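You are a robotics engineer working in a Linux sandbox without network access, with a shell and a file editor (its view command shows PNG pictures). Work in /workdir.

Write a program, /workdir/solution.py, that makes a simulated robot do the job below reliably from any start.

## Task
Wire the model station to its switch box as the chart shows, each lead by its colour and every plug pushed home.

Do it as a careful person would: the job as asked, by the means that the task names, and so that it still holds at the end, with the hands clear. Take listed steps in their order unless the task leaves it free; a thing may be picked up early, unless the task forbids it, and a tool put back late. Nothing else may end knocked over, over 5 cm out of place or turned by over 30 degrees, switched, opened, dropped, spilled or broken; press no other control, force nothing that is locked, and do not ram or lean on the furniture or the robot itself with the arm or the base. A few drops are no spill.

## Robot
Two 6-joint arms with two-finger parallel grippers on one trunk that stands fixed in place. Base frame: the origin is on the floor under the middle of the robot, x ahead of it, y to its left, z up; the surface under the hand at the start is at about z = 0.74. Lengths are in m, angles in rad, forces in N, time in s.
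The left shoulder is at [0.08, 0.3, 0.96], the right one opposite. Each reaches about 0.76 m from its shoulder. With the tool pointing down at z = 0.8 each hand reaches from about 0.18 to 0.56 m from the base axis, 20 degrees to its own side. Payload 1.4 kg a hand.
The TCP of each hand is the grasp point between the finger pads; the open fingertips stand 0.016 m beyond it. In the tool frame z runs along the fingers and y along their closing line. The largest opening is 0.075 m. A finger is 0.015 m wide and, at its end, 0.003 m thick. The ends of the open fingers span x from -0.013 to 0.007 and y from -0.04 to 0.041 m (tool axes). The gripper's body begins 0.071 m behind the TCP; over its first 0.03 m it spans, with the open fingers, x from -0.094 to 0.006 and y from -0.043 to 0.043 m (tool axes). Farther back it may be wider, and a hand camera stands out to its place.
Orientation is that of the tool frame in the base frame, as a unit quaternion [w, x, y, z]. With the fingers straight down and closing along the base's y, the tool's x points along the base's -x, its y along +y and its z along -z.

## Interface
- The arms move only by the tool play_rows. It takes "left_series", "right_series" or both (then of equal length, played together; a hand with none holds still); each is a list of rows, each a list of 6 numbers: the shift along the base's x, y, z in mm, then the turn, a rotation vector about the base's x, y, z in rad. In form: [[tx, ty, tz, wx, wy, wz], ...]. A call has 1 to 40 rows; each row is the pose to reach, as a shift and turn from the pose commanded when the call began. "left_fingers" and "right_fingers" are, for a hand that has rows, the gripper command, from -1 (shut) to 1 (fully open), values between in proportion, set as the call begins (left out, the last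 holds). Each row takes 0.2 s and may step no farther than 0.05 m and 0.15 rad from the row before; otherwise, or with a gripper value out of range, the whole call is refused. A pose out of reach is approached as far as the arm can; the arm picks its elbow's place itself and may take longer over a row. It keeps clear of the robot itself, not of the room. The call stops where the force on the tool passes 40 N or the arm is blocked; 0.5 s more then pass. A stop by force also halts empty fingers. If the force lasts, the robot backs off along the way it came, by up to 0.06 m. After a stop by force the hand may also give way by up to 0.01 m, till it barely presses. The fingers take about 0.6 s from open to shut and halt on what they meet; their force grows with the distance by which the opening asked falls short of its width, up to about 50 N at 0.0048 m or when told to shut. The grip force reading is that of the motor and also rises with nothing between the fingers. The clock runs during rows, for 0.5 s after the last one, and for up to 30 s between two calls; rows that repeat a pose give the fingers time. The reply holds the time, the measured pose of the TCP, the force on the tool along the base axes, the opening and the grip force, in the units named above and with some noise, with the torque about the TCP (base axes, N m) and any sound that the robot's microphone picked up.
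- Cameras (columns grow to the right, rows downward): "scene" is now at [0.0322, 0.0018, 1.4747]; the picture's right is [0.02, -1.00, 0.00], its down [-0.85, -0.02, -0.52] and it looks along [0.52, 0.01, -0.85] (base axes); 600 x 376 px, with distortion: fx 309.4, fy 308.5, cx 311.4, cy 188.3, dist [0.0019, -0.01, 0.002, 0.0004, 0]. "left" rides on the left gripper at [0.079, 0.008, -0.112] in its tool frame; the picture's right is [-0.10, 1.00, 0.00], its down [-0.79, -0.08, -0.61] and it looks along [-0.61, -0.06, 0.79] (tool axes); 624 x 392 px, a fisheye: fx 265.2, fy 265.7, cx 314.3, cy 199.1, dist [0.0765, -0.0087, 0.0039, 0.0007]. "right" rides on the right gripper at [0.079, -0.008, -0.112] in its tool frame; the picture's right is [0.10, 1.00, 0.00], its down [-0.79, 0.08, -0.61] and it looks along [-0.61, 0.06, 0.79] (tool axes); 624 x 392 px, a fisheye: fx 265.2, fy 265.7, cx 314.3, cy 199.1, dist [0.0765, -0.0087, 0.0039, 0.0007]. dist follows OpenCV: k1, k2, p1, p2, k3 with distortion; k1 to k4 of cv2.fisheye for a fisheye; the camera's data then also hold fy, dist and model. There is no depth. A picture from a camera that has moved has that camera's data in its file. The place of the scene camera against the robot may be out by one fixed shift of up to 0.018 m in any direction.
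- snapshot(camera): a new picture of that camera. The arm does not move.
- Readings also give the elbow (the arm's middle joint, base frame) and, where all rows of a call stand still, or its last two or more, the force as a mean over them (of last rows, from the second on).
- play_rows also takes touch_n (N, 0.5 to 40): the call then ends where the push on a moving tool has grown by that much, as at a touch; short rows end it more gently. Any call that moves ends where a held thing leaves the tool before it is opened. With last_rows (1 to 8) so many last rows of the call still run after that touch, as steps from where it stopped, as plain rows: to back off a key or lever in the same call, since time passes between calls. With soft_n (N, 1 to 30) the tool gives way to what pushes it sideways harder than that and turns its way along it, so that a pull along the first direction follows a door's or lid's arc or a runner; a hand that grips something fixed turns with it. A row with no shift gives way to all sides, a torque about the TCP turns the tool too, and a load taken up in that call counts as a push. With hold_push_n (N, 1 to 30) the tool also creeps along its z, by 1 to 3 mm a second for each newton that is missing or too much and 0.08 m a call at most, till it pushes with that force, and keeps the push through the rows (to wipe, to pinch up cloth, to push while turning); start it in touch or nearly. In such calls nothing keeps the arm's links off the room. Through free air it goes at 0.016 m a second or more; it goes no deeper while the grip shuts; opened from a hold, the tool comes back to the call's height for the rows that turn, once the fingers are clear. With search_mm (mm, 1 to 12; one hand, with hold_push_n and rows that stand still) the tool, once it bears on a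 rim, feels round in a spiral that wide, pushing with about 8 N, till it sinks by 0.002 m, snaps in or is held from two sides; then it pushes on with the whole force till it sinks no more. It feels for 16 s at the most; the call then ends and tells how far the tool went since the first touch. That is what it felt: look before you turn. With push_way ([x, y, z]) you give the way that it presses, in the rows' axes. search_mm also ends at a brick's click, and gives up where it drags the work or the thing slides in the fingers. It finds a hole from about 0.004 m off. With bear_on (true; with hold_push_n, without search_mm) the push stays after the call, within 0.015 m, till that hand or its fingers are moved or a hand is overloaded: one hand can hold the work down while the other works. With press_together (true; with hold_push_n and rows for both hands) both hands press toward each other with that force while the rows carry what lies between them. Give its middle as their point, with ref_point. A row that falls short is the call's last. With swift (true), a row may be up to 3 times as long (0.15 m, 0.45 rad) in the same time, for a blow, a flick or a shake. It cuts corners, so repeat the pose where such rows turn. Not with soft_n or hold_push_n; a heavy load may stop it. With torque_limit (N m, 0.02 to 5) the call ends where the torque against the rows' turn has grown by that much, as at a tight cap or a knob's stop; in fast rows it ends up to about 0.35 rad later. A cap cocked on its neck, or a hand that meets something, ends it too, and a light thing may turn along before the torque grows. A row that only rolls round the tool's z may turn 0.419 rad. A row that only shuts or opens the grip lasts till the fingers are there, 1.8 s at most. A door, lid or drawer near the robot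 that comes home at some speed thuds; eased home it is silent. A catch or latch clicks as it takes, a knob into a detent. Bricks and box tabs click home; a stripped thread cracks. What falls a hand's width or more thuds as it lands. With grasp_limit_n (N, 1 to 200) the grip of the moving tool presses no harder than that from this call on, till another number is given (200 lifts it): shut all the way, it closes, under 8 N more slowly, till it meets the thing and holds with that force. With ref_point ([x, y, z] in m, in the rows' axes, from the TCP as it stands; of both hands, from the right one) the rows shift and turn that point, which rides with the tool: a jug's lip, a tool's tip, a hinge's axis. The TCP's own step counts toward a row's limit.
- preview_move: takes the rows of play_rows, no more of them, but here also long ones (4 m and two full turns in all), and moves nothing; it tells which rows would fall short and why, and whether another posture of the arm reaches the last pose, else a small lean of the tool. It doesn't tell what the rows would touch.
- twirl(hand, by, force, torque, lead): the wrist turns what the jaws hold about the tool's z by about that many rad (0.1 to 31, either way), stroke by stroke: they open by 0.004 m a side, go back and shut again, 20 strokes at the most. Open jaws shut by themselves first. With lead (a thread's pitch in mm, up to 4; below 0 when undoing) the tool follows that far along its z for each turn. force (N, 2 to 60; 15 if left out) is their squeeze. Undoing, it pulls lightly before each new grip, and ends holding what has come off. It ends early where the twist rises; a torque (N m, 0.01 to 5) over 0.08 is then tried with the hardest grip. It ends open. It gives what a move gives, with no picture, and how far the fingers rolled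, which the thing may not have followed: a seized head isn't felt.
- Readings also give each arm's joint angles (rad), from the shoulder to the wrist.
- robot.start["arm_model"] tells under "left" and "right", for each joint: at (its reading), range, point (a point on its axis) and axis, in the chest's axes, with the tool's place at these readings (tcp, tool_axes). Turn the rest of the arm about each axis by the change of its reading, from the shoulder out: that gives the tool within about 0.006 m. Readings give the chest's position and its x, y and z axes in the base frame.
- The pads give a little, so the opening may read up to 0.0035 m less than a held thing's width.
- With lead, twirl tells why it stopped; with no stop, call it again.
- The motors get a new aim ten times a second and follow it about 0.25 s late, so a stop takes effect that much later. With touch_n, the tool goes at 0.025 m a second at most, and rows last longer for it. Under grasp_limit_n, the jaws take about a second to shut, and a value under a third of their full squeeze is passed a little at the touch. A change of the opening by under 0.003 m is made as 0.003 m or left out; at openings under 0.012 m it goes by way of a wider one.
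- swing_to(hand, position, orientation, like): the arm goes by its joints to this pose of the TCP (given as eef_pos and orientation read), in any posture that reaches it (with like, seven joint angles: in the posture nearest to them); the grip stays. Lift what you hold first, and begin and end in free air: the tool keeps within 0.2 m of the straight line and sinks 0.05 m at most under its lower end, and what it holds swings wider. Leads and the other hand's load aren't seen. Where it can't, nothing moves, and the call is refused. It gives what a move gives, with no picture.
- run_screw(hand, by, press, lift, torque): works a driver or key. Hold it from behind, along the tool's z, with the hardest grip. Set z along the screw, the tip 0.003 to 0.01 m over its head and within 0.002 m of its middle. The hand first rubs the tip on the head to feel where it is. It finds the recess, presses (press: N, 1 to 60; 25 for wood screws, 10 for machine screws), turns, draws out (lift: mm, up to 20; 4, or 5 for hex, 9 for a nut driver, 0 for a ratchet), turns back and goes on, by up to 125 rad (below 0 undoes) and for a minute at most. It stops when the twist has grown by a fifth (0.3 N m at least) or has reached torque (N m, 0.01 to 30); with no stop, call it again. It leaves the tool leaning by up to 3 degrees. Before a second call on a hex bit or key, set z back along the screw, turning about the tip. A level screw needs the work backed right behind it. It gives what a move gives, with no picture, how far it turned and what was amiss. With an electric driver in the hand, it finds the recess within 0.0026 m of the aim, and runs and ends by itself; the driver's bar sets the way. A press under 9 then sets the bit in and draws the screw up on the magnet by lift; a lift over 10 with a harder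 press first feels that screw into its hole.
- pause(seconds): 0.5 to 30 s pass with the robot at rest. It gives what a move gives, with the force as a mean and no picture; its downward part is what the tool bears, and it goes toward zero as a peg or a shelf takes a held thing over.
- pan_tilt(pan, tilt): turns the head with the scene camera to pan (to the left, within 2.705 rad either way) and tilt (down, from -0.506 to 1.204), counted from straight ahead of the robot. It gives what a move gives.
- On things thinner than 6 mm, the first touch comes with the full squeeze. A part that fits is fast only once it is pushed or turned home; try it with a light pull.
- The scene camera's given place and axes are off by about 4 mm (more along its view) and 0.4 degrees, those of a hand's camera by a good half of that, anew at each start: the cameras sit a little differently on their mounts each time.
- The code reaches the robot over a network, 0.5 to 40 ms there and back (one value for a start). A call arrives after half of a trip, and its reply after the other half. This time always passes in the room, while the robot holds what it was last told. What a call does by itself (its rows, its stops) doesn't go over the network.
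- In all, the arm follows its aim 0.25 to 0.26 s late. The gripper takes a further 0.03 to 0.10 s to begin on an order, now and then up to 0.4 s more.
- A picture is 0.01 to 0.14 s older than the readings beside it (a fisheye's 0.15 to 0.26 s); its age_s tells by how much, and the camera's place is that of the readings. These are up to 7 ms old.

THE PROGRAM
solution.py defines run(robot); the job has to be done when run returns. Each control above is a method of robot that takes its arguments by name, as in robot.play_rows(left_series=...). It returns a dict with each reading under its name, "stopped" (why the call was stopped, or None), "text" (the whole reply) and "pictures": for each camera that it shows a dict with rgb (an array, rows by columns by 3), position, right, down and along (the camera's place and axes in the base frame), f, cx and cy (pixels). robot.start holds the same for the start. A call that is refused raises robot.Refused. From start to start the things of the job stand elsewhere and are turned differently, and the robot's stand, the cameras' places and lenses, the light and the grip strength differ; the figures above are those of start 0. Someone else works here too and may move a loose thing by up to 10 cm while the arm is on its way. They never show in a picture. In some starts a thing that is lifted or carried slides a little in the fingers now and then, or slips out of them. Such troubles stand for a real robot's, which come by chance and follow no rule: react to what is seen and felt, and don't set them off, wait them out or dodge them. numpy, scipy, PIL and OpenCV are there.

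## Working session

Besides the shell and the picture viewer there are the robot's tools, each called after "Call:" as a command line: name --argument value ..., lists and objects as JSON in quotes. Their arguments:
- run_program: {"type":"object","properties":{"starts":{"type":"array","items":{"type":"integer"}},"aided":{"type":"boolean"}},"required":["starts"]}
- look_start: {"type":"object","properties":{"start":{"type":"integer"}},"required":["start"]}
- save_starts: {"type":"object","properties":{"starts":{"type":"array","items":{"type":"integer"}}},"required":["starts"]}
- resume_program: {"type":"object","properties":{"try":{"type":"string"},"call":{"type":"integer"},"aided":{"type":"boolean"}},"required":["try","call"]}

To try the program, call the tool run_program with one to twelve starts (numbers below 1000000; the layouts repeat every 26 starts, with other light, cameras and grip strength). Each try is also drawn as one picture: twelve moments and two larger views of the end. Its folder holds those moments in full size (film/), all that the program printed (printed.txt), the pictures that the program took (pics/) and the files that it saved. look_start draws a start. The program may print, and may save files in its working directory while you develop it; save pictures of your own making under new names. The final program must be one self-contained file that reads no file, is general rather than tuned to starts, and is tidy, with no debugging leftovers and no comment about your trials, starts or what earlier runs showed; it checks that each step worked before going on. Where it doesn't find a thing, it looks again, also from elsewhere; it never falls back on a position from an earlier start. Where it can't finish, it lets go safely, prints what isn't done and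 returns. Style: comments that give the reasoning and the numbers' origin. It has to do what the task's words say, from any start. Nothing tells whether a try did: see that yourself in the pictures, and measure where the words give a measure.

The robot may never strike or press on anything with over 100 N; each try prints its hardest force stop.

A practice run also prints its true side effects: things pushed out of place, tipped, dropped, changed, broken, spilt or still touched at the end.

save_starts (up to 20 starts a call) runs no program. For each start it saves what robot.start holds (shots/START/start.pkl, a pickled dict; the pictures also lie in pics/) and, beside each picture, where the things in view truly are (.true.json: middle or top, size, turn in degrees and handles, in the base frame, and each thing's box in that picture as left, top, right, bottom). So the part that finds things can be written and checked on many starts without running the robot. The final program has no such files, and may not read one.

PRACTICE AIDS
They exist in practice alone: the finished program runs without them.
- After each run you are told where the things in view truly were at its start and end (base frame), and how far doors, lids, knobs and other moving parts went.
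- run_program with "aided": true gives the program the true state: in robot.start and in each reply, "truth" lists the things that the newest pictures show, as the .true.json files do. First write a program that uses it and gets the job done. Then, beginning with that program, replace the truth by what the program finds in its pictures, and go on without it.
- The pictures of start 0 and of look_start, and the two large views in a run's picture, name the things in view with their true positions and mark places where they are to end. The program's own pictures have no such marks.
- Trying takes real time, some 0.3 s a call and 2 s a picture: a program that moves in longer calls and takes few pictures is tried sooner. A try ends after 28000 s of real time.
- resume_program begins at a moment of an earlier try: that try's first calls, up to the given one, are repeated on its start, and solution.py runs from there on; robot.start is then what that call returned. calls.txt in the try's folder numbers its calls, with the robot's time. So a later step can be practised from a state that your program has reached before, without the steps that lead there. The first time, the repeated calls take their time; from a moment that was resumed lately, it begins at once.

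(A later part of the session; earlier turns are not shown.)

```bash
cd /workdir && sed -n 1,480p src/e_job.py
```

```text
# ---------------------------------------------------------------- the job

# The chart: each lead's socket on the box and on the station, counted from the left and from 0.
WIRING = {"red": (0, 1), "yellow": (1, 0), "green": (2, 4), "blue": (3, 2), "orange": (4, 6), "black": (5, 3),
          "purple": (6, 5)}
# The chart sets no order. A wired cord loops outward from the box's front to the station and covers the sockets there,
# so the box is filled from both ends inward; each cord then lies on top of those before it.
ORDER = [(colour, end) for colour in ("purple", "black", "orange", "red", "yellow", "green", "blue") for end in (0, 1)]
# Tilts of the hand in degrees and their cost. 35 suits the fingers' sloping front and keeps the camera off the table;
# steeper ones serve where the camera would meet the robot's body.
TILTS = {35: 0, 31: 0.3, 40: 0.4, 25: 0.5, 15: 0.7, 7: 0.9, 0: 1.1, -7: 1.6}
PAD = np.array([0.001, 0.0, 0.011])  # the middle of the pads at a lying plug's height, in the tool frame
CORD = 0.27  # m from a plug's tail to its twin's
# Where a plug can be held: place ahead of its nose, and radius there. Pin and cord serve to draw it out of a heap.
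PARTS = {"body": (-BODY / 2, RADIUS), "pin": (0.009, 0.002), "cord": (-BODY - CONE - 0.005, 0.002)}
WIDE, NARROW = 0.008, 0.0045  # room to each side between the open fingers; a plug is placed to about 2 mm
STANDOFF = 0.014  # from the pin's tip to the face while the hand comes down, inside any cord that hangs there
HOME = 0.0027  # a plug that has not snapped stands out by 3 mm or more; pictures tell it to about 1 mm
SURE = 0.62  # plugs in plain sight score 0.75 or more, other things 0.55 at most
PATIENCE = 5000  # s after which nothing new is begun; without setbacks the job takes about 1200
RELAY = 6  # what it costs to lay a plug down and take it again; a fair grip costs under 1


class Grip:
    """How a hand takes a plug: its tilt, its lean, its heading against the plug's, and by which part.

    A direct grip is one with which the plug can go straight into its socket.
    """

    def __init__(self, arm, tilt, lean=0.0, skew=0.0, part="body", margin=WIDE, direct=False):
        self.arm, self.tilt, self.lean, self.skew, self.part, self.margin = arm, tilt, lean, skew, part, margin
        self.direct, self.reversed = direct, abs(skew) > np.pi / 2
        # Steep fingers jut out ahead, so they must sit farther back to stay off the box's upper edge; but not so far
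        # that one pad misses the body of a skewed plug.
        rearmost = 0.0205 * max(tilt, 0) - 0.0275 + 0.01 * abs(np.sin(skew))
        self.along = min(-0.015, rearmost) if direct else PARTS[part][0]
        # A skewed plug needs more room between the fingers.
        self.opening = 2 * (PARTS[part][1] + margin) + 0.02 * abs(np.sin(skew))

    def pose(self, plug, follow=0.0):
        """Pads around the part and the lowest fingertip on the table; the tilt follows a share of the plug's pitch."""
        R = tool_axes(plug.yaw + self.skew, self.tilt + follow * plug.pitch * np.cos(self.skew), self.lean)
        p = plug.at(self.along) - R @ PAD
        p[2] += TABLE - np.vstack(self.arm.fingers((p, R), self.opening))[:, 2].min()
        return p, R

    def held(self):
        """The plug in the tool frame, if it is taken by its body as meant."""
        axis = np.array([-np.cos(self.tilt), 0, np.sin(self.tilt)])
        return Plug(PAD - axis * self.along, axis)


def crowding(view, plug, part, margin):
    """The cost of what lies where the fingers would land and sweep: about 12 for a cord right across."""
    along, radius = PARTS[part]
    across = np.linspace(radius + 0.003, radius + margin + 0.004, 6)
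    points = (plug.at(along + np.linspace(-0.014 if part == "body" else -0.009, 0.007, 9))[:, None]
              + np.r_[across, -across][:, None] * unit(np.cross(UP, plug.axis)))
    # Seen at a slant, the plug itself covers some of these places.
    beside = np.abs((points - plug.nose) @ unit(np.cross(plug.axis, plug.middle - view.p))) > radius + 0.0025
    share = np.where(view.sees(points) & beside, view.sample(view.clutter, points), 0.03).mean()
    return float(np.clip(60 * (share - 0.015), 0, 12))


class Socket:
    """A held plug before its socket; places are those of the pin's tip: depth behind the face, aside, higher."""

    def __init__(self, arm, held, target, reserve=0):
        """A plan asks for a reserve of 1, since the plug will not be held quite as planned."""
        self.arm, self.held, self.target, self.reserve = arm, held, target, reserve
        self.tall = target.nose[2] > TABLE + 0.04  # the station's front, not the box's
        self.axes = np.array([target.axis, unit(np.cross(UP, target.axis)), UP])
        self.usable = any(self.fits(lean, force) for force in (16, 13) for lean in rad([0, 10, -10, 20, -20]))

    def fits(self, lean, force):
        """Lines the plug up with the socket at this lean of the hand; True if the arm can lead it in and push so hard."""
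        arm, held, target = self.arm, self.held, self.target
        tilt = np.arctan2(held.axis[2], -held.axis[0])
        R = tool_axes(target.yaw, tilt, lean)
        self.R = rotm(np.cross(R @ held.axis, target.axis)) @ R
        q = arm.angles(*self.pose(PIN))
        # With the elbow bent by less than 0.6 rad, the arm is too near its full reach to be led finely.
        # Steep fingers would meet the models on the station; flat ones bring the camera down among the cords.
        if q is None or q[2] < 0.6 + 0.15 * self.reserve or not rad(27 if self.tall else -12) < tilt < rad(46):
            return False
        self.strength = arm.strength(q, target.axis, target.nose)
        return self.strength >= force + self.reserve and arm.room(*self.pose(-STANDOFF), 0.011) > 0.03 + 0.04 * self.reserve

    def headroom(self):
        """How far the fingers' sloping fronts stay before the upper edge of the face when the plug is home."""
        p, R = self.pose(PIN)
        depth, _, height = self.axes @ ((FINGER[1::2] * [1, 0, 1]) @ R.T + p - self.target.nose).T
        return -np.interp(0.0275 if self.tall else 0.0154, height, depth)

    def pose(self, depth, aside=0.0, higher=0.0):
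        return self.target.nose + np.array([depth, aside, higher]) @ self.axes - self.R @ self.held.at(PIN), self.R

    def tip(self):
        return self.axes @ (self.held.moved(*self.arm.pose()).at(PIN) - self.target.nose)

    def press(self, force, *place, rock=0.0):
        """Pushes straight in; with rock (rad), the hand first circles once about the pin, leaning by that much."""
        p, R = self.pose(*place)
        pin = p + R @ self.held.at(PIN / 2)
        turns = [rotm(rock * np.array([0, np.cos(angle), np.sin(angle)]) @ self.axes)
                 for angle in np.linspace(0, 2 * np.pi, 17) if rock]
        poses = [(pin + turn @ (p - pin), turn @ R) for turn in turns] + [(p, R)]
        if not self.arm.press(poses, force * self.target.axis, self.held.at(PIN)):
            raise Setback("the arm was stopped")
        if np.abs(self.tip() - place).max() > 0.012:
            raise Setback("the plug does not meet the face where it should")

    def ease(self):
        """Takes the push away, so that the hand does not spring forward when the fingers open."""
        self.arm.lead = np.zeros(6)
        self.arm.press([self.pose(*self.tip())], np.zeros(3), self.held.at(PIN), step=0.015)

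    def back_off(self):
        self.arm.go([self.pose(-STANDOFF, *self.tip()[1:])], step=0.008)


class Job:
    def __init__(self, robot):
        self.robot = robot
        self.arms = [Arm(robot, "left"), Arm(robot, "right")]
        self.rig = None
        self.seated = set()  # of places: (colour, 0 for the box or 1 for the station)
        self.snapped = set()  # those among them where a snap was heard
        self.unsure = set()  # those where the last push brought none
        self.setbacks = dict.fromkeys(ORDER, 0)
        self.cleared = dict.fromkeys(WIRING, 0)  # how often a lead was moved out of another's way
        self.loose = {colour: [] for colour in WIRING}  # where free plugs were last seen
        self.lost_at = {}  # where to begin looking for a plug that is not in that list
        self.failures = []  # of (place, part) where a grip came to nothing
        self.handled = 0  # counts the times that leads were moved, after which what was seen is stale
        self.tints, self.serves, self.parked = {}, {}, set()
        self.ground = lattice(np.array([0.1, -0.75, TABLE]), np.array([0.003, 0, 0]), np.array([0, 0.003, 0]), 250, 500)
        # For each lead, what else lies there: 0 is bare table, 1 anything, 0.5 unseen.
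        self.litter = {colour: np.full(self.ground.shape[:2], 0.5, np.float32) for colour in WIRING}
        self.looks = 0  # since a plug was last reached for
        self.searched = {}  # the count of handlings at which each lead was last searched for

    def home(self, colour, end):
        """The plug as it sits when it is pushed home."""
        owner = self.rig.station if end else self.rig.box
        return Plug(owner.socket(WIRING[colour][end]), heading(owner.pose[2]))

    def open_ends(self, colour):
        return [end for end in (0, 1) if (colour, end) not in self.seated]

    def anchor(self, colour):
        """Where the cord is held by a plug that is already home, or None."""
        return next((self.home(colour, end).at(-BODY - CONE) for end in (0, 1) if (colour, end) in self.seated), None)

    def failed_at(self, plug, within=0.015):
        """The parts by which grips on this spot came to nothing."""
        return [part for place, part in self.failures if np.linalg.norm(place - plug.middle) < within]

    def credit(self, plug):
        return plug.score - 0.05 * len(self.failed_at(plug))

    def free_plugs(self, colour):
        """The likeliest of the plugs that were seen, as many as the lead has free."""
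        return sorted(self.loose[colour], key=self.credit, reverse=True)[:len(self.open_ends(colour))]

    def found(self, colour):
        return any(self.credit(plug) > SURE for plug in self.loose[colour])

    # ------------------------------------------------------------ moving

    def clearance(self, arm, p, R, gap=0.028):
        """How near the hand comes to anything but the table under its fingertips."""
        points, radii = arm.hull((p, R), gap)
        gaps = [self.rig.distance(points) - radii, (points[:, 2] - TABLE - radii)[-len(HAND):]]
        for place in self.seated:
            line = self.home(*place).at(-np.linspace(0, BODY + CONE, 5))
            gaps.append(np.linalg.norm(points[:, None] - line, axis=-1).min(1) - radii - RADIUS)
        return min(gap.min() for gap in gaps)

    def park(self, arm):
        """Out to its own side, where it hides nothing and leaves the other arm room."""
        if arm not in self.parked:
            p, R = np.array([0.27, 0.45 * arm.sign, 1.0]), tool_axes(0, 0)
            adrift = arm.adrift
            arm.move(self.route(arm, p - 0.05 * adrift * UP, R, 0.09, [arm.pose()[0]]), hold=2)
            if adrift:
                arm.swing(p, R)
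            self.parked.add(arm)

    def route(self, arm, p, R, over, via):
        """Up, across at the lowest height that clears the rig, and down."""
        arm.rest = (np.zeros(3), np.eye(3))
        p0, R0 = arm.pose()
        goal = arm.angles(p, R)
        if goal is None:
            raise Setback("out of reach")
        stops = via + [p]
        for height in TABLE + np.arange(over, 0.28, 0.03):
            poses = [(np.r_[at[:2], max(at[2], height)], arm.pose(arm.q + (goal - arm.q) * k / (len(stops) - 1))[1])
                     for k, at in enumerate(stops)]
            poses = [(p0 + 0.02 * UP, R0)] * bool(p0[2] < height - 0.03) + poses
            commands = arm.path([pose for pose in poses if arm.room(*pose) > 0] + [(p, R)])
            # Only the way across is checked: both ends were chosen with the clearance that they can have.
            if all(self.clearance(arm, *arm.pose(q)) > 0.015 and arm.spare(q) > 0.008 for q in commands
                   if min(np.linalg.norm((arm.pose(q)[0] - end)[:2]) for end in (p0, p)) > 0.015):
                break
        return commands

    def travel(self, arm, p, R, **options):
        for other in self.arms:
            if other is not arm or arm.adrift:
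                self.park(other)
        self.parked.discard(arm)
        arm.move(self.route(arm, p, R, 0.09, [arm.pose()[0]]), hold=2, **options)

    def tow(self, grip, colour, commands):
        """Moves with a plug, a few centimetres at a time, so that a slip or a snag is noticed at once."""
        arm = grip.arm
        trail = [arm.command] * 2
        for command in commands:
            arm.move([command], hold=0, step=0.03)
            self.lost_at[colour] = arm.pose()[0]
            self.check_grip(grip)
            # Free, the hand rests up to 12 mm off its command; 22 mm is a pull of about 8 N.
            if arm.lag() > 0.022 + 0.01 * arm.adrift:
                arm.move(trail[:-3:-1], step=0.02)
                raise Setback("the cord is caught")
            trail.append(command)

    def carry(self, grip, colour, p, R, over):
        arm, anchor = grip.arm, self.anchor(colour)
        via = [arm.pose()[0]]
        if anchor is not None and np.linalg.norm(anchor - via[0]) > CORD - 0.06:
            via[0] = via[0] + 0.03 * unit(anchor - via[0])  # a stretched cord leaves no length for rising
        start, end = self.rig.box.local(via[0]), self.rig.box.local(p)
        if start[0] > -0.04 and abs(start[1]) > 0.17 and abs(end[1]) < abs(start[1]) - 0.05 and end[0] < 0:
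            via.append(self.rig.box.world([-0.09, start[1], 0.05]))  # keeps what trails off the box's corner
        self.tow(grip, colour, self.route(arm, p, R, over, via))

    # ------------------------------------------------------------ seeing

    def look(self, arm, learn=True):
        view = arm.snapshot()
        view.tracked = self.rig.track(arm, view, learn=learn)
        tint = table_colour(view, self.rig)
        self.tints[arm] = self.tints[arm] if tint is None else tint
        sort_colours(view, self.tints[arm])
        SEEN(self, arm, view)
        return view

    def calibrate(self):
        """Finds the rig with the head, then shows it to each hand's camera from several sides."""
        self.rig = Rig(self.arms)
        for arm in self.arms:
            arm.go([(np.array([0.27, 0.45 * arm.sign, 1.0]), tool_axes(0, 0))], opening=0.028)
            self.parked.add(arm)
        for pan, tilt in ((0, 1.0), (0, 0.85), (0.25, 1.0), (-0.25, 1.0)):
            self.robot.pan_tilt(pan=pan, tilt=tilt)
            pose, score = self.rig.locate(View(self.robot.snapshot(camera="scene")["pictures"]["scene"]))
            NOTE("rig", pose, score)
            if score > 0.6:
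                break
        else:
            raise Setback("the station is not in sight")
        self.rig.set(pose)
        # Places against the box and the hand's heading and tilt; the first ones show both rows of sockets whole.
        stands = [(-0.02, 0.02, 0.15, 0, 33), (-0.04, 0.10, 0.12, -15, 33), (-0.05, 0.0, 0.09, 0, 35),
                  (0.02, 0.08, 0.10, 10, 33), (0.02, 0.17, 0.13, -45, 25), (-0.06, 0.2, 0.11, -50, 15)]
        for arm in self.arms:
            good = 0
            for x, y, z, yaw, tilt in stands * 2:
                p, R = self.rig.box.world([x, y * arm.sign, z]), tool_axes(rad(yaw * arm.sign), rad(tilt))
                if good < len(stands) and arm.room(p, R) > 0.05:
                    self.travel(arm, p, R)
                    view = arm.snapshot()
                    if (self.rig.track if good else self.rig.lock)(arm, view):
                        good += 1
                        self.rig.gather(view)
                        tint = table_colour(view, self.rig)
                        self.tints[arm] = self.tints.get(arm) if tint is None else tint
                    NOTE("cal", arm.side, good, getattr(view, "fit", None))
            if good < 3:
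                raise Setback(f"the {arm.side} camera does not find the sockets")
        self.rig.learn()

    def in_sight(self, view, points, steepness, distance):
        rays = view.p - points
        length = np.linalg.norm(rays, axis=-1)
        return ((rays[..., 2] > np.sin(rad(steepness)) * length) & (length < distance) & view.sees(points)
                & ~self.rig.hides(view, points))

    def spot(self, view, colours, around, size):
        """Brings the list of free plugs up to date from a picture of the table around a point."""
        cell = 0.002
        points = lattice(np.r_[around[:2] - size / 2, LYING], np.array([cell, 0, 0]), np.array([0, cell, 0]),
                         *[int(size / cell)] * 2)
        # Flatter than 25 degrees or farther than 0.4 m, a plug is too few pixels to judge.
        useful = self.in_sight(view, points, 25, 0.4)

        def judged(plug):
            """Seen well enough to trust what lies beside it, or that it is gone."""
            off = np.abs(plug.middle - around)[:2].max()
            ends = plug.at(np.array([0.004, -BODY - 0.004]))
            return off < 0.03 or off < size / 2 - 0.02 and self.in_sight(view, ends, 48, 0.35).all()

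        for colour in colours:
            anchor, plugs = self.anchor(colour), []
            for plug in spot_plugs(view, colour, points, useful):
                # A plug in a socket looks like one that lies behind it on the table.
                plugged = any(plug.axis @ home.axis > 0.97
                              and np.linalg.norm(np.cross(plug.middle - view.p, unit(home.middle - view.p))) < 0.014
                              for home in (self.home(colour, 0), self.home(colour, 1)))
                on_rig = self.rig.hides(view, plug.at(np.linspace(-BODY, 0, 3))).any()
                if not plugged and not on_rig and (anchor is None or np.linalg.norm(plug.middle - anchor) < CORD + 0.06):
                    plug.crowding = {(part, margin): crowding(view, plug, part, margin)
                                     for part in PARTS for margin in (WIDE, NARROW)}
                    plug.seen = self.handled if judged(plug) else -1
                    plugs.append(plug)
            NOTE("spot", colour, [(plug.middle, round(np.degrees(plug.yaw)), round(plug.score, 2), plug.seen, round(plug.crowding["body", WIDE], 1)) for plug in plugs])
            old = [plug for plug in self.loose[colour] if not judged(plug)]
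            self.loose[colour] = []
            for plug in sorted(plugs + old, key=lambda plug: (plug.seen < self.handled, plug in old, -plug.score)):
                if all(np.linalg.norm(plug.middle - other.middle) > 0.011 + 0.008 * (plug.seen != other.seen)
                       for other in self.loose[colour]):
                    self.loose[colour].append(plug)
            del self.loose[colour][3:]

    def overlook(self, spot, turn=0):
        """A picture from above a point with the nearer hand, whose heading can be turned to see round a cord."""
        arms = sorted(self.arms, key=lambda arm: -arm.sign * spot[1] - 0.1 * (arm not in self.parked))
        for tilt in rad([0, 12, 25, 38]):
            for arm in arms:
                for yaw in rad((np.array([-20, 10, -50]) - turn) * arm.sign):
                    R = tool_axes(yaw, tilt)
                    # The part of the picture that the fingers leave free lies about 15 degrees ahead of the tool.
                    p = spot - 0.24 * heading(yaw, tilt + rad(15 - 90)) - R @ [0.079, 0, -0.112]
                    if arm.room(p, R, 0.075) > 0.08 and self.clearance(arm, p, R, 0.075) > 0.02:
                        self.travel(arm, p, R, opening=0.075)
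                        return self.look(arm)
        return None

    def survey(self, spot, turn=0):
        """Notes the free plugs and the bare table around a point."""
        view = self.overlook(np.r_[spot[:2], LYING], turn)
        if view:
            seen = self.in_sight(view, self.ground, 35, 0.4)
            for colour, litter in self.litter.items():
                others = view.clutter * (cv2.dilate(view.maps[colour], np.ones((5, 5))) < 0.5)
                litter[seen] = view.sample(cv2.dilate(others, np.ones((3, 3))), self.ground[seen])
            self.spot(view, [colour for colour in WIRING if self.open_ends(colour)], spot, 0.5)

    def search(self, colour=None, turn=0):
        """Goes over the table: all of it, or from where a lead was lost until it is found."""
        spots = [self.rig.box.world([x, y, 0]) for x, y in
                 [(-0.12, -0.2), (-0.1, -0.33), (0.03, -0.3), (0.17, -0.32), (0.07, -0.1), (-0.11, 0.0), (0.07, 0.1),
                  (0.17, 0.32), (0.03, 0.3), (-0.1, 0.33), (-0.12, 0.2)]]
        if colour:
            near, anchor = self.lost_at.get(colour, self.home(colour, 0).nose), self.anchor(colour)
            spots = [near] + sorted((spot for spot in spots if anchor is None or np.linalg.norm(spot - anchor) < CORD + 0.12),
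                                    key=lambda spot: np.linalg.norm(spot - near))
        for spot in spots:
            self.survey(spot, turn)
            if colour and self.found(colour):
                break

    def standing_out(self, view, colour, end):
        """How far a plug stands out of its socket in a picture; None if it does not show there."""
        home = self.home(colour, end)
        if not view or not view.sees(home.at(-np.linspace(0, BODY + CONE, 5))).all():
            return None
        outs = np.arange(0, PIN, 0.0005)
        scores = np.array([plug_score(view, colour, home.at(-out), home.axis) for out in outs])
        best = np.argmax(scores - 20 * outs)  # where cords hide the ends, a slight edge does not speak against home
        NOTE("inspect", colour, end, np.array([outs[best] * 1000, 2]), scores[best], view.tracked)
        return outs[best] if scores[best] > 0.3 else None

    def shows_empty(self, view, place):
        """Whether a socket's bare ring and hole show in a picture."""
        face = (self.rig.box_front, self.rig.front)[place[1]]
        return bool(view) and any(np.linalg.norm(owner.world(mark) - self.home(*place).nose) < 0.002
                                  for owner, mark, _ in face.matches(view, 0.003))

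    # ------------------------------------------------------------ planning

    def choose_grip(self, plug, place, limit=40):
        """The cost of the cheapest grip that an arm can take, for a place or for none, and the grip."""
        options = []
        for arm in self.arms:
            for tilt, tilt_cost in TILTS.items():
                if place and (arm, tilt, place) not in self.serves:
                    held = Grip(arm, rad(tilt), direct=True).held()
                    self.serves[arm, tilt, place] = Socket(arm, held, self.home(*place), 1).usable
                for part, margin in plug.crowding or [("body", WIDE)]:
                    cost = (tilt_cost + plug.crowding.get((part, margin), 0) + 0.7 * (margin == NARROW)
                            + (part != "body") * (0.5 + tilt / 20) - 0.3 * (arm.sign * plug.nose[1] > 0)
                            + sum(1 + 2 * (part == failed) for place, failed in self.failures
                                  if np.linalg.norm(place - plug.middle) < 0.015))
                    for back in (0, 180):
                        direct = self.serves.get((arm, tilt, place), False) and part == "body" and not back
                        if direct or tilt in (35, 15, 0):
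                            options += [(cost + RELAY * (not direct) + (lean / 12) ** 2 + (skew / 22) ** 2 * WIDE / margin,
                                         arm, (tilt, lean, skew + back), part, margin, direct)
                                        for lean in (0, 10, -10, 20, -20, 30, -30) for skew in range(-60, 61, 10)]
        best, rooms = (99, None), {}
        for cost, arm, angles, part, margin, direct in sorted(options, key=lambda option: option[0]):
            if cost >= min(limit, best[0]):
                break
            key = (arm, angles, part)
            if rooms.get(key, 1) > 0.07:
                grip = Grip(arm, *wrap(rad(angles)), part, margin, direct)
                p, R = grip.pose(plug)
                if key not in rooms:
                    rooms[key] = min(arm.room(p, R), arm.room(p + 0.03 * UP, R) + 0.03)
                gap = self.clearance(arm, p, R, grip.opening) if rooms[key] > 0.07 else 0
                # What only just fits may no longer do so when the plug is seen from close by.
                cost += 1.0 * (rooms[key] < 0.13) + 1.5 * (gap < 0.008)
                if gap > 0.003 and cost < best[0]:
                    best = (cost, grip)
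        return best

    def before_socket(self, colour, plug):
        """Whether a plug lies where its twin and the cord would cover it once that is in the box."""
        x, y, _ = self.rig.box.local(plug.middle) - self.rig.box.local(self.home(colour, 0).nose)
        return -0.16 < x < 0 and abs(y) < 0.07

    def under_loop(self, colour, plug, margin=0.0):
        """Whether a plug lies where this lead will hang: a loop of 0.27 m bulges 0.11 m to one side."""
        x, y, _ = self.rig.box.local(plug.middle)
        middle = np.mean([self.rig.box.local(self.home(colour, end).nose)[1] for end in (0, 1)])
        return abs(x) < 0.085 + margin and abs(y - middle) < 0.11 + margin

    def awkward(self, colour, plug):
        """Whether the twin would be left hard to take if this plug were simply drawn to the box."""
        twin = next((other for other in self.free_plugs(colour) if other is not plug and other.score > SURE), None)
        if twin is None:
            return self.anchor(colour) is None
        # A lead lies in a U. With the twin on the inner side, turning the plug to the box would put a kink into it.
        inner = np.cross(plug.axis, twin.middle - plug.middle)[2] * self.rig.box.local(plug.middle)[1] < 0
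        # Within 0.3 m of the robot, a tilted hand has no room for its camera.
        return (inner or plug.axis @ twin.axis < 0.7 or twin.middle[0] < 0.3 or self.before_socket(colour, twin)
                or self.bed_cost((colour, 1), self.dragged(colour, twin), 0.03) > 3)

    def dragged(self, colour, plug):
        """Where a plug is drawn to when its twin goes into the box."""
        anchor = self.home(colour, 0).at(-BODY - CONE) * [1, 1, 0] + LYING * UP
        away = plug.nose - anchor
        return plug if np.linalg.norm(away) < CORD - 0.02 else Plug(anchor + (CORD - 0.01) * unit(away), away)

    def waits_for(self, place):
        """The other leads that are to be wired before this place."""
        return {colour for colour, end in ORDER[:ORDER.index(place)] if end and self.open_ends(colour)} - {place[0]}

    def bed_cost(self, place, plug, room):
        """What speaks against a plug's lying here: what else lies within room (m), loops to come, and failures."""
        line = plug.at(np.arange(-BODY - room, room + 0.001, 0.006))
        area = line[:, None] + np.arange(-room, room + 0.001, 0.004)[:, None] * heading(plug.yaw + np.pi / 2)
        litter = View.pick(self.litter[place[0]], (area - self.ground[0, 0])[..., :2] / 0.003).mean()
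        return (30 * litter + 10 * any(self.under_loop(other, plug) for other in self.waits_for(place))
                + len(self.failed_at(plug, 0.04)))

    def best_bed(self, place, options, feasible):
        """Of (cost, plug) options, the cheapest once the grip that it allows is counted in; None if none is feasible."""
        best, least, tried = None, np.inf, 0
        for cost, plug in sorted(options, key=lambda option: option[0]):
            if cost > least or tried > 60:
                break
            if feasible(plug):
                tried += 1
                cost += min(self.choose_grip(plug, place, 2.5)[0] + 0.3, RELAY + 1)
                if cost < least:
                    best, least = plug, cost
        NOTE("bed", place, best and (best.middle, np.degrees(best.yaw)), least)
        return best

    def plan(self, colour, plug, direct=True):
        """The cost of taking this plug for the lead's next socket, or just to move it, and the grip."""
        place = (colour, self.open_ends(colour)[0]) if direct else None
        key = (place, len(self.failures))
```

```bash
cd /workdir && sed -n 481,949p src/e_job.py
```

```text
        if key not in plug.plans:
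            plug.plans[key] = self.choose_grip(plug, place)
        cost, grip = plug.plans[key]
        return cost + 1.5 * (direct and self.awkward(colour, plug)) + 12 * max(0.7 - plug.score, 0), grip

    # ------------------------------------------------------------ handling

    def close_in(self, colour, planned, grip):
        """Brings the open hand down to just above a plug and finds it exactly, from two heights."""
        arm = grip.arm
        p, R = grip.pose(planned)
        height = next(h for h in (0.09, 0.07, 0.05, 0.03) if h < 0.04 or arm.room(p + h * UP, R) > 0.02)
        self.travel(arm, p + height * UP, R, opening=max(grip.opening, 0.028))
        first = self.look(arm)
        plug = fit_either_way(first, colour, planned, (0.006, 0.005, 1e-4, 0.1, 1e-3), (0.03, 0.03, 1e-4, 0.5, 1e-3), 0.1)
        NOTE("hover", plug.middle, plug.axis, plug.score)
        if plug.score > 0.3 and plug.axis @ planned.axis > 0.9:
            p, R = grip.pose(plug)
            arm.go([(p + 0.024 * UP, R)], hold=2, step=0.025, opening=grip.opening)
            plug = fit_plug([first, self.look(arm)], colour, plug, (0.004, 0.001, 0.004, 0.04, 0.15),
                            (0.03, 0.02, 0.008, 0.3, 0.25))
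            # A plug rests on the table; if it seems to lie higher, it is the hand that is lower.
            error = (plug.middle[2] - TABLE - rest_height(plug.pitch)) * UP
            NOTE("plug", plug.middle, np.degrees([plug.yaw, plug.pitch]), error[2] * 1000, plug.score, self.truth(colour))
            if plug.score > 0.45:
                arm.rest = (arm.rest[0] - error, arm.rest[1])
                if abs(plug.pitch) > rad(9):  # three times what the fit errs by
                    return plug.moved(-error, np.eye(3))
                return lying(plug.middle, plug.yaw)
        self.spot(first, [colour], planned.middle, 0.28)  # someone may have moved it by 0.1 m
        raise Setback("the plug is not where it was")

    def pick(self, colour, planned, grip):
        """Takes a plug off the table and returns its pose in the tool frame."""
        arm = grip.arm
        self.lost_at[colour] = planned.middle
        self.loose[colour].remove(planned)
        plug = self.close_in(colour, planned, grip)
        for follow in (1, 0.5, 0):
            p, R = grip.pose(plug, follow)
            if min(arm.room(p, R), arm.room(p + 0.025 * UP, R)) > 0.02 and self.clearance(arm, p, R, grip.opening) > 0:
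                break
        else:
            raise Setback("the plug lies out of this grip's reach")
        self.handled += 1
        for height in (0.02, 0.017, 0.014, 0.009, 0.004, 0):
            arm.step(p + height * UP, R)
            if height < 0.01 and arm.pose()[0][2] > p[2] + height + 0.008:
                break
        else:
            arm.press([(p, R)], -3 * UP, PAD)
        NOTE("down", (arm.pose()[0] - p) * 1000, arm.force)
        if arm.pose()[0][2] > p[2] + 0.006:
            raise Setback("a finger has landed on something")
        if plug.at(grip.along)[2] > LYING + 0.002:
            arm.settle(p + (plug.at(grip.along)[2] - LYING) * UP, R, 0.0012)
        arm.grip(0)
        self.check_grip(grip)
        p, R = arm.pose()
        # The pads turn the plug square to themselves.
        level = unit(np.cross(R[:, 1], UP))
        level *= np.sign(level @ plug.axis)
        axis = unit(R.T @ (level + np.tan(plug.pitch) * UP) * [1, 0, 1])
        held = Plug(R.T @ (plug.at(grip.along) - p) * [1, 0, 1] - axis * grip.along, axis)
        # Drawn backward first, the pin does not lift a cord that lies over it.
        lift = [(p + 0.004 * UP - 0.012 * level, R), (p + 0.025 * UP - 0.022 * level, R)]
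        if grip.part == "pin" or any(arm.room(*pose) < 0.05 or self.clearance(arm, *pose, arm.gap) < 0.006 for pose in lift):
            lift = [(p + 0.025 * UP, R)]
        arm.go(lift, step=0.012)
        self.check_grip(grip)
        NOTE("held", held.nose, held.axis, arm.gap)
        return held

    def hoist(self, grip, colour, socket, twin):
        """Hangs a lead from the held plug, which untwists it, and lays its other end where it can be taken well.

        The twin comes down on its pin and tips over toward the hand. It ends with its middle 39 mm from that spot, and
        with 0.7 of the heading that points away from the socket.
        """
        arm, home = grip.arm, socket.target

        def above(plug):
            """With the hand 0.34 m high, the twin's pin hangs 15 mm above the table and 45 mm behind it."""
            p = plug.middle + 0.039 * heading(plug.yaw / 0.7) + [0.045, 0, 0.34 - RADIUS]
            return next(((p, R) for R in (tool_axes(0, rad(35)), tool_axes(0, rad(55))) if arm.room(p, R) > 0.05), None)

        options = []
        for x in np.arange(-0.1, 0.17, 0.02):
            for y in np.arange(-0.38, 0.39, 0.02):
                middle = self.rig.box.world([x, y, 0])
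                plug = lying(middle, 0.7 * np.arctan2(*(middle - home.at(-0.08))[1::-1]))
                span = np.linalg.norm(plug.at(-BODY - CONE) - home.at(-BODY - CONE))
                if 0.11 < span < CORD - 0.045 and self.rig.distance(plug.at(np.array([PIN, -BODY - CONE]))).min() > 0.035:
                    options.append((self.bed_cost((colour, 1), plug, 0.036) + 2 * np.linalg.norm(middle - twin.middle), plug))
        bed = self.best_bed((colour, 1), options, above)
        if bed is None:
            return twin
        top, R = above(bed)
        rise = next(filter(None, (above(Plug(twin.nose + share * (bed.nose - twin.nose), bed.axis))
                                  for share in np.linspace(0, 1, 9))))
        self.tow(grip, colour, arm.path([rise]))
        arm.go([(top, R)], step=0.02, hold=6)
        end, turn = socket.pose(-0.026, 0, 0.07)[0], rotv(socket.R @ R.T)
        # Straight down at first, so that the pin has a footing before the cord draws sideways.
        poses = [(top + (end - top) * [across, across, down], rotm(across * turn) @ R)
                 for across, down in ((0, 0.16), (0.25, 0.26), (0.5, 0.42), (0.75, 0.65), (1, 1))]
        arm.go([pose for pose in poses if arm.room(*pose) > 0.02], step=0.015)
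        self.check_grip(grip)
        return bed

    @staticmethod
    def check_grip(grip):
        # The 12 mm body reads 10.8 mm in the soft pads; its tail or a cord reads far less, a cord beside it more.
        least, most = (0.0097, 0.0122) if grip.part == "body" else (0.001, 0.0122)
        if not least < grip.arm.gap < most:
            raise Setback(f"the fingers do not hold the plug by its {grip.part} ({grip.arm.gap} m)")

    def let_go(self, arm):
        """Opens the fingers a little and lifts them off, straight up where the arm can."""
        if arm.shut:
            arm.grip(max(0.022, arm.gap + 0.008))
        p, R = arm.pose()
        ways = [p + rise * UP - (0.04 - rise) * R[:, 2] for rise in (0.04, 0.02, 0)]
        arm.go([(max(ways, key=lambda way: min(arm.room(way, R), 0.02)), R)], step=0.02)

    def lay_down(self, grip, colour, origin, twins, wanted):
        """Lays the held plug on bare table, clear of the wanted lead's loop and where a good grip can be taken."""
        arm, anchor, place = grip.arm, self.anchor(colour), (colour, self.open_ends(colour)[0])
        target, here = self.home(*place), arm.pose()[0]
        upright = Grip(arm, grip.tilt, 0, np.pi * grip.reversed, grip.part, direct=grip.direct)
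        now = np.arctan2(-arm.pose()[1][0, 1], arm.pose()[1][1, 1]) - upright.skew  # the plug's present heading
        # The top reaches 0.13 m or more before the box. Drawn straight back, a lead keeps its shape.
        beds = [lying(self.rig.box.world([x, y, 0]), yaw) for x in np.arange(-0.1, 0.17, 0.02)
                for y in np.arange(-0.42, 0.43, 0.03) for yaw in rad(np.arange(-120, 121, 30))]
        beds += [lying(origin.at(-back), origin.yaw) for back in np.arange(0.035, 0.11, 0.01)]
        options = []
        for plug in beds:
            if (self.rig.distance(plug.at(np.arange(-0.048, 0.025, 0.012))).min() > 0.02
                    and self.rig.box.local(plug.middle)[0] > -0.11
                    and (anchor is None or np.linalg.norm(plug.at(-BODY - CONE) - anchor) < CORD - 0.05)):
                cost = (self.bed_cost(place, plug, 0.024) + 3 * np.linalg.norm(plug.nose - here)
                        + 5 * any(np.linalg.norm(twin.middle - plug.middle) < 0.033 for twin in twins)
                        + 3 * self.before_socket(colour, plug))
                if wanted != colour:
                    cost += 10 * self.under_loop(wanted, plug, 0.015) + abs(wrap(plug.yaw - now))
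                else:
                    cost += 3 * np.linalg.norm(plug.nose - target.nose) + 0.4 * abs(plug.yaw)
                options.append((cost, plug))

        def feasible(plug):
            p, R = upright.pose(plug)
            return min(arm.room(p, R), arm.room(p + 0.06 * UP, R)) > 0.07 and self.clearance(arm, p, R) > 0.01

        plug = self.best_bed(place, options, feasible)
        if plug is None:
            raise Setback("no place to lay the plug down")
        p, R = upright.pose(plug)
        self.carry(grip, colour, p + 0.022 * UP, R, 0.06)
        self.look(arm)
        for height in (0.014, 0.008, 0.004, 0.0015):
            arm.step(p + height * UP, R)
        self.let_go(arm)
        self.lost_at[colour] = plug.middle

    def withdraw(self, arm):
        """After a setback: lowers what the hand holds as far as there is room, lets go and gets clear."""
        p, R = arm.pose()
        if arm.shut and arm.gap > 0.001:
            for drop in np.arange(p[2] - TABLE - 0.022, 0, -0.01):
                if all(arm.room(p - h * UP, R) > 0 and self.clearance(arm, p - h * UP, R) > 0.006 for h in (drop, drop / 2)):
                    arm.play(arm.path([(p - drop * UP, R)]), step=0.015)
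                    break
        if arm.shut or p[2] < TABLE + 0.08:
            self.let_go(arm)

    def feel_plug(self, socket, aside):
        """Learns where the held plug's pin truly is, by a touch on the face beside the socket and a picture."""
        arm, target = socket.arm, socket.target
        for depth in (-0.012, -0.008, -0.003, 0.002):
            arm.step(*socket.pose(depth, aside))
        socket.press(5, 0.002, aside, 0)
        NOTE("touch", socket.tip() * 1000, arm.force)
        rest = arm.rest
        view = self.look(arm, learn=False)
        seen = find_nose(view, socket.held.moved(*arm.pose()), 0.006)
        # The picture gives the nose's direction; the touch puts it one pin's length before the face.
        ray = seen.nose - view.p
        seen.nose = view.p + ray * ((target.at(-PIN) - view.p) @ target.axis) / (ray @ target.axis)
        NOTE("nose", socket.held.nose, seen.seen_from(*arm.pose()).nose, seen.score, view.tracked, self.truth(self.colour))
        socket.held, arm.rest = seen.seen_from(*arm.pose()), rest
        HELD(self, arm, view, self.colour, socket.held, "touch")
        face = socket.tip()[0]
        arm.go([socket.pose(-0.01, aside)], step=0.008)
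        return face

    def find_hole(self, grip, socket, face):
        """Pokes where the hole most likely is, ruling out each place where the pin meets the face."""
        arm = socket.arm
        places = np.stack(np.meshgrid(*[np.arange(-0.006, 0.0061, 0.0005)] * 2), -1)
        # The pin is placed to about 1.3 mm, now and then worse, and less well in height.
        spread = ((places / [0.0011, 0.0015]) ** 2).sum(-1)
        belief = np.exp(-spread / 2) + 0.05 * np.exp(-spread / 12)
        for poke in range(10):
            aim = places.reshape(-1, 2)[cv2.GaussianBlur(belief, (0, 0), 2).argmax()]
            for depth in (-0.008, -0.0065, -0.005):
                arm.step(*socket.pose(depth, *aim))
            self.check_grip(grip)
            if not poke:
                HELD(self, arm, self.look(arm), self.colour, socket.held, "aim")
            for depth in (-0.004, -0.0028, -0.0016, -0.0004):
                arm.step(*socket.pose(depth, *aim))
            lead, landed = arm.lead, socket.tip()
            arm.step(*socket.pose(0.0015, *aim))
            arm.lead = lead
            socket.press(5, 0.002, *aim)
            first = socket.tip()
            if socket.tip()[0] > face + 0.001:
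                socket.press(8, socket.tip()[0] + 0.002, *socket.tip()[1:])
            NOTE("poke", aim * 1000, landed * 1000, first * 1000, socket.tip() * 1000, face * 1000, arm.force)
            if socket.tip()[0] > face + 0.004:
                return
            # The hole's funnel would have caught the pin within 1.4 mm.
            belief *= 1 - 0.9 * np.exp(-(np.linalg.norm(places - landed[1:], axis=-1) / 0.0014) ** 4)
            arm.go([socket.pose(-0.012, *aim)], step=0.008)
        raise Setback("the pin does not find the hole")

    def push(self, socket):
        """Pushes ever harder until the plug snaps, then once more. True if it snapped.

        A straight plug snaps at about 11 N. What it takes beyond that is the friction of a pin that is askew by a degree
        or two, which rocking takes away.
        """
        arm, centre = socket.arm, socket.tip()[1:]
        forces = [*range(14, socket.strength - 1, 3), socket.strength]
        for force, rock in [(11, 0)] + [(force, rock) for force in forces for rock in (0, rad(3))]:
            socket.press(force, min(socket.tip()[0] + 0.002, PIN + 0.001), *centre, rock=rock)
            NOTE("push", force, socket.strength, socket.tip() * 1000, arm.force, arm.sounds, "rock" * bool(rock))
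            if "snap" in arm.sounds:
                socket.press(min(force + 4, socket.strength), PIN + 0.001, *centre)
                break
        socket.ease()
        NOTE("eased", socket.tip() * 1000, arm.gap, arm.sounds, round(socket.headroom() * 1000, 1))
        snapped, arm.sounds = "snap" in arm.sounds, ""
        return snapped

    def fresh_grip(self, arm, target):
        """The Socket for an arm that grips a plug which already stands in it; None if it cannot."""
        sockets = (Socket(arm, Grip(arm, rad(tilt), direct=True).held(), target) for tilt in TILTS)
        return next((socket for socket in sockets if socket.usable), None)

    def regrip(self, socket, depth):
        """Grips a plug afresh that stands in its socket, which lets it line itself up with the hole."""
        arm, target = socket.arm, socket.target
        arm.grip(0.02)
        arm.settle(*socket.pose(depth))
        arm.grip(0)
        self.check_grip(Grip(arm, 0))
        socket.held = Plug(target.at(depth - PIN), target.axis).seen_from(*arm.pose())

    def push_home(self, place, socket):
        """From here on the plug stays in its socket, whatever happens.

        A plug that is held askew jams, and fingers too near its nose meet the face first: both call for a new grip.
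        """
        arm = socket.arm
        self.seated.add(place)
        self.unsure.add(place)
        try:
            snapped = self.push(socket)
            again = (not snapped or socket.headroom() < 0.001) and self.fresh_grip(arm, socket.target)
            if again:
                self.regrip(again, min(socket.tip()[0], PIN - 0.001))
                snapped |= self.push(again)
            if snapped:
                self.snapped.add(place)
                self.unsure.discard(place)
        except Setback as setback:
            self.report(setback, place)
            arm.play([arm.q])
        self.let_go(arm)

    def insert(self, grip, place, socket):
        arm, (colour, end) = grip.arm, place
        # 15 mm aside, the plug's rim shows against the plain face and not against the gold ring.
        aside = 0.015 * (arm.sign if (3 - WIRING[colour][end]) * arm.sign < 3 else -arm.sign)
        self.carry(grip, colour, *socket.pose(-STANDOFF, aside), 0.085 + 0.02 * end)
        self.look(arm)
        socket.target = self.home(*place)
        arm.sounds = ""
        try:
            self.find_hole(grip, socket, self.feel_plug(socket, aside))
        except Setback:
            socket.back_off()
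            raise
        self.push_home(place, socket)

    def reseat(self, place, out):
        """Pushes a plug home that stands out of its socket, with the arm that can push harder there."""
        sockets = [self.fresh_grip(arm, self.home(*place)) for arm in self.arms]
        socket = max(filter(None, sockets), key=lambda socket: socket.strength, default=None)
        if socket is None:
            raise Setback("the socket is out of reach")
        arm, self.colour = socket.arm, place[0]
        p, R = socket.pose(PIN - out)
        self.travel(arm, p + 0.03 * UP, R, opening=0.022)
        self.look(arm)
        for height in (0.022, 0.016, 0.01, 0.004):
            arm.step(p + height * UP, R)
        arm.sounds = ""
        try:
            self.regrip(socket, PIN - out)
        except Setback:
            self.let_go(arm)
            raise
        self.push_home(place, socket)

    def handle(self, place, colour, plug, grip):
        """A plug goes into its socket, or to a better place."""
        arm, awkward = grip.arm, self.awkward(colour, plug)
        twins = [other for other in self.free_plugs(colour) if other is not plug]
        self.colour = colour  # DEV
        NOTE("grip", place, colour, arm.side, grip.part, grip.margin, np.degrees([grip.tilt, grip.lean, grip.skew]), grip.direct, plug.middle, round(np.degrees(plug.yaw)), [round(c) for c in plug.crowding.values()], "hoist" * bool(awkward and grip.direct))
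        try:
            held = self.pick(colour, plug, grip)
            self.loose[colour] = []
            if grip.direct:
                try:
                    socket, twin = Socket(arm, held, self.home(*place)), (twins + [plug])[0]
                    if not socket.usable:
                        raise Setback("the socket is out of this grip's reach")
                    if awkward:
                        twin = self.hoist(grip, colour, socket, twin)
                    self.insert(grip, place, socket)
                    self.lost_at[colour] = self.dragged(colour, twin).middle
                    return
                except Setback as setback:
                    if arm.gap < 0.0097:
                        grip.part = "cord"  # it has slid in the fingers, but may still be carried to a good place
                    self.check_grip(grip)
                    self.report(setback, place)
                    self.failures.append((plug.middle, grip.part))
            self.lay_down(grip, colour, plug, twins, place[0])
            self.setbacks[place] += colour == place[0] and not grip.direct  # so that this cannot go on for ever
        except Setback:
            self.failures.append((plug.middle, grip.part))
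            raise

    # ------------------------------------------------------------ the whole job

    def report(self, setback, place=None):
        if place:
            self.setbacks[place] += 1
        print(f"!{len(self.robot.calls)} {place and place[0] + str(place[1])}: {setback}")

    def recover(self, place):
        """Looks for a plug that is neither home nor in the list."""
        colour, turn = place[0], 40 * (self.setbacks[place] % 2)
        self.searched[colour] = self.handled
        self.search(colour, turn)
        if not self.found(colour):
            out = self.standing_out(self.overlook(self.home(*place).middle, turn), *place)
            if out is not None:
                self.reseat(place, out)
            elif not self.loose[colour]:
                raise Setback("no free plug in sight")

    def advance(self, place):
        """One step toward filling a socket: look, move another lead's plug out of the way, or take a plug."""
        colour = place[0]
        if not self.loose[colour] or not self.found(colour) and self.searched.get(colour) != self.handled:
            return self.recover(place)
        obstacles = [(other, plug) for other in WIRING if other != colour and self.cleared[other] < 3
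                     for plug in self.free_plugs(other) if plug.score > SURE and self.under_loop(colour, plug)]
        options = [(*self.plan(other, plug, False), other, plug) for other, plug in obstacles]
        # One that is hard to take is better left where it is.
        options = [option for option in options if option[0] < RELAY + 6] or [
            (*self.plan(colour, plug), colour, plug) for plug in self.free_plugs(colour)]
        NOTE("options", [(o[2], round(o[0], 1)) for o in options])
        _, grip, other, plug = min(options, key=lambda option: option[0])
        if grip is None:
            self.loose[colour] = []
            raise Setback("the plug cannot be reached")
        if plug.seen < self.handled and self.looks < 3:
            plug.seen, self.looks = self.handled, self.looks + 1
            return self.survey(plug.middle)
        self.looks = 0
        self.cleared[other] += other != colour
        self.handle(place, other, plug, grip)
        if other != colour:
            self.survey(plug.middle)
        elif place in self.unsure:
            self.check(place)

    def check(self, place):
        """Looks at a plug that is taken to be home, from several sides if need be, and sees to it if it is not."""
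        outs, empty = [], False
        for turn in (0, 45, -25):
            view = self.overlook(self.home(*place).middle, turn)
            out = self.standing_out(view, *place)
            if out is not None and out < HOME and place in self.snapped:
                self.unsure.discard(place)
                return
            outs += [] if out is None else [out]
            empty = empty or self.shows_empty(view, place)
        if empty and not outs:
            for places in (self.seated, self.snapped, self.unsure):
                places.discard(place)
            self.lost_at[place[0]] = self.home(*place).middle
            raise Setback("the plug has come out")
        if outs or place in self.unsure:
            self.unsure.add(place)
            self.reseat(place, np.median(outs) if outs else 0.003)

    def attempt(self, step, *arguments, place=None):
        """Runs a step and tells whether it went through; whatever goes wrong in it, the hands end empty and clear."""
        try:
            step(*arguments)
            return True
        except (Setback, self.robot.Refused) as setback:
            self.report(setback, place)
        for arm in self.arms:
            for _ in range(2):
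                try:
                    self.withdraw(arm)
                    break
                except (Setback, self.robot.Refused) as setback:
                    self.report(setback)
        return False

    def wire(self):
        self.setbacks = dict.fromkeys(ORDER, 0)
        while max(arm.reply["time_s"] for arm in self.arms) < PATIENCE:
            todo = [(colour, end) for colour, end in ORDER
                    if self.open_ends(colour)[:1] == [end] and self.setbacks[colour, end] < 11]
            if not todo:
                break
            # A plug that gives much trouble waits for the others, which may be what is in its way.
            place = min(todo, key=lambda place: self.setbacks[place] > 6)
            self.attempt(self.advance, place, place=place)

    def inspect(self):
        """Looks at every plug once more, since handling the others may have drawn it out."""
        doubts = sorted(self.seated, key=lambda place: self.home(*place).nose[1])
        while doubts:
            place = doubts.pop(0)
            if place not in self.unsure:
                view = self.overlook(self.home(*place).middle)
                outs = {other: self.standing_out(view, *other) for other in [place] + doubts
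                        if np.linalg.norm(self.home(*other).middle - self.home(*place).middle) < 0.12}
                fine = [other for other, out in outs.items() if out is not None and out < HOME and other not in self.unsure]
                doubts = [other for other in doubts if other not in fine]
                if place in fine:
                    continue
            self.attempt(self.check, place, place=place)

    def run(self):
        if any(self.attempt(self.calibrate) for _ in range(3)):
            self.attempt(self.search)
            for _ in range(4):
                self.wire()
                if self.attempt(self.inspect) and len(self.seated - self.unsure) == len(ORDER):
                    break
        for arm in self.arms * 2:
            self.attempt(self.park, arm)
        print("!seated", len(self.seated), "unsure", self.unsure, "missing", set(ORDER) - self.seated, self.handled, len(self.robot.calls))


def run(robot):
    Job(robot).run()
```

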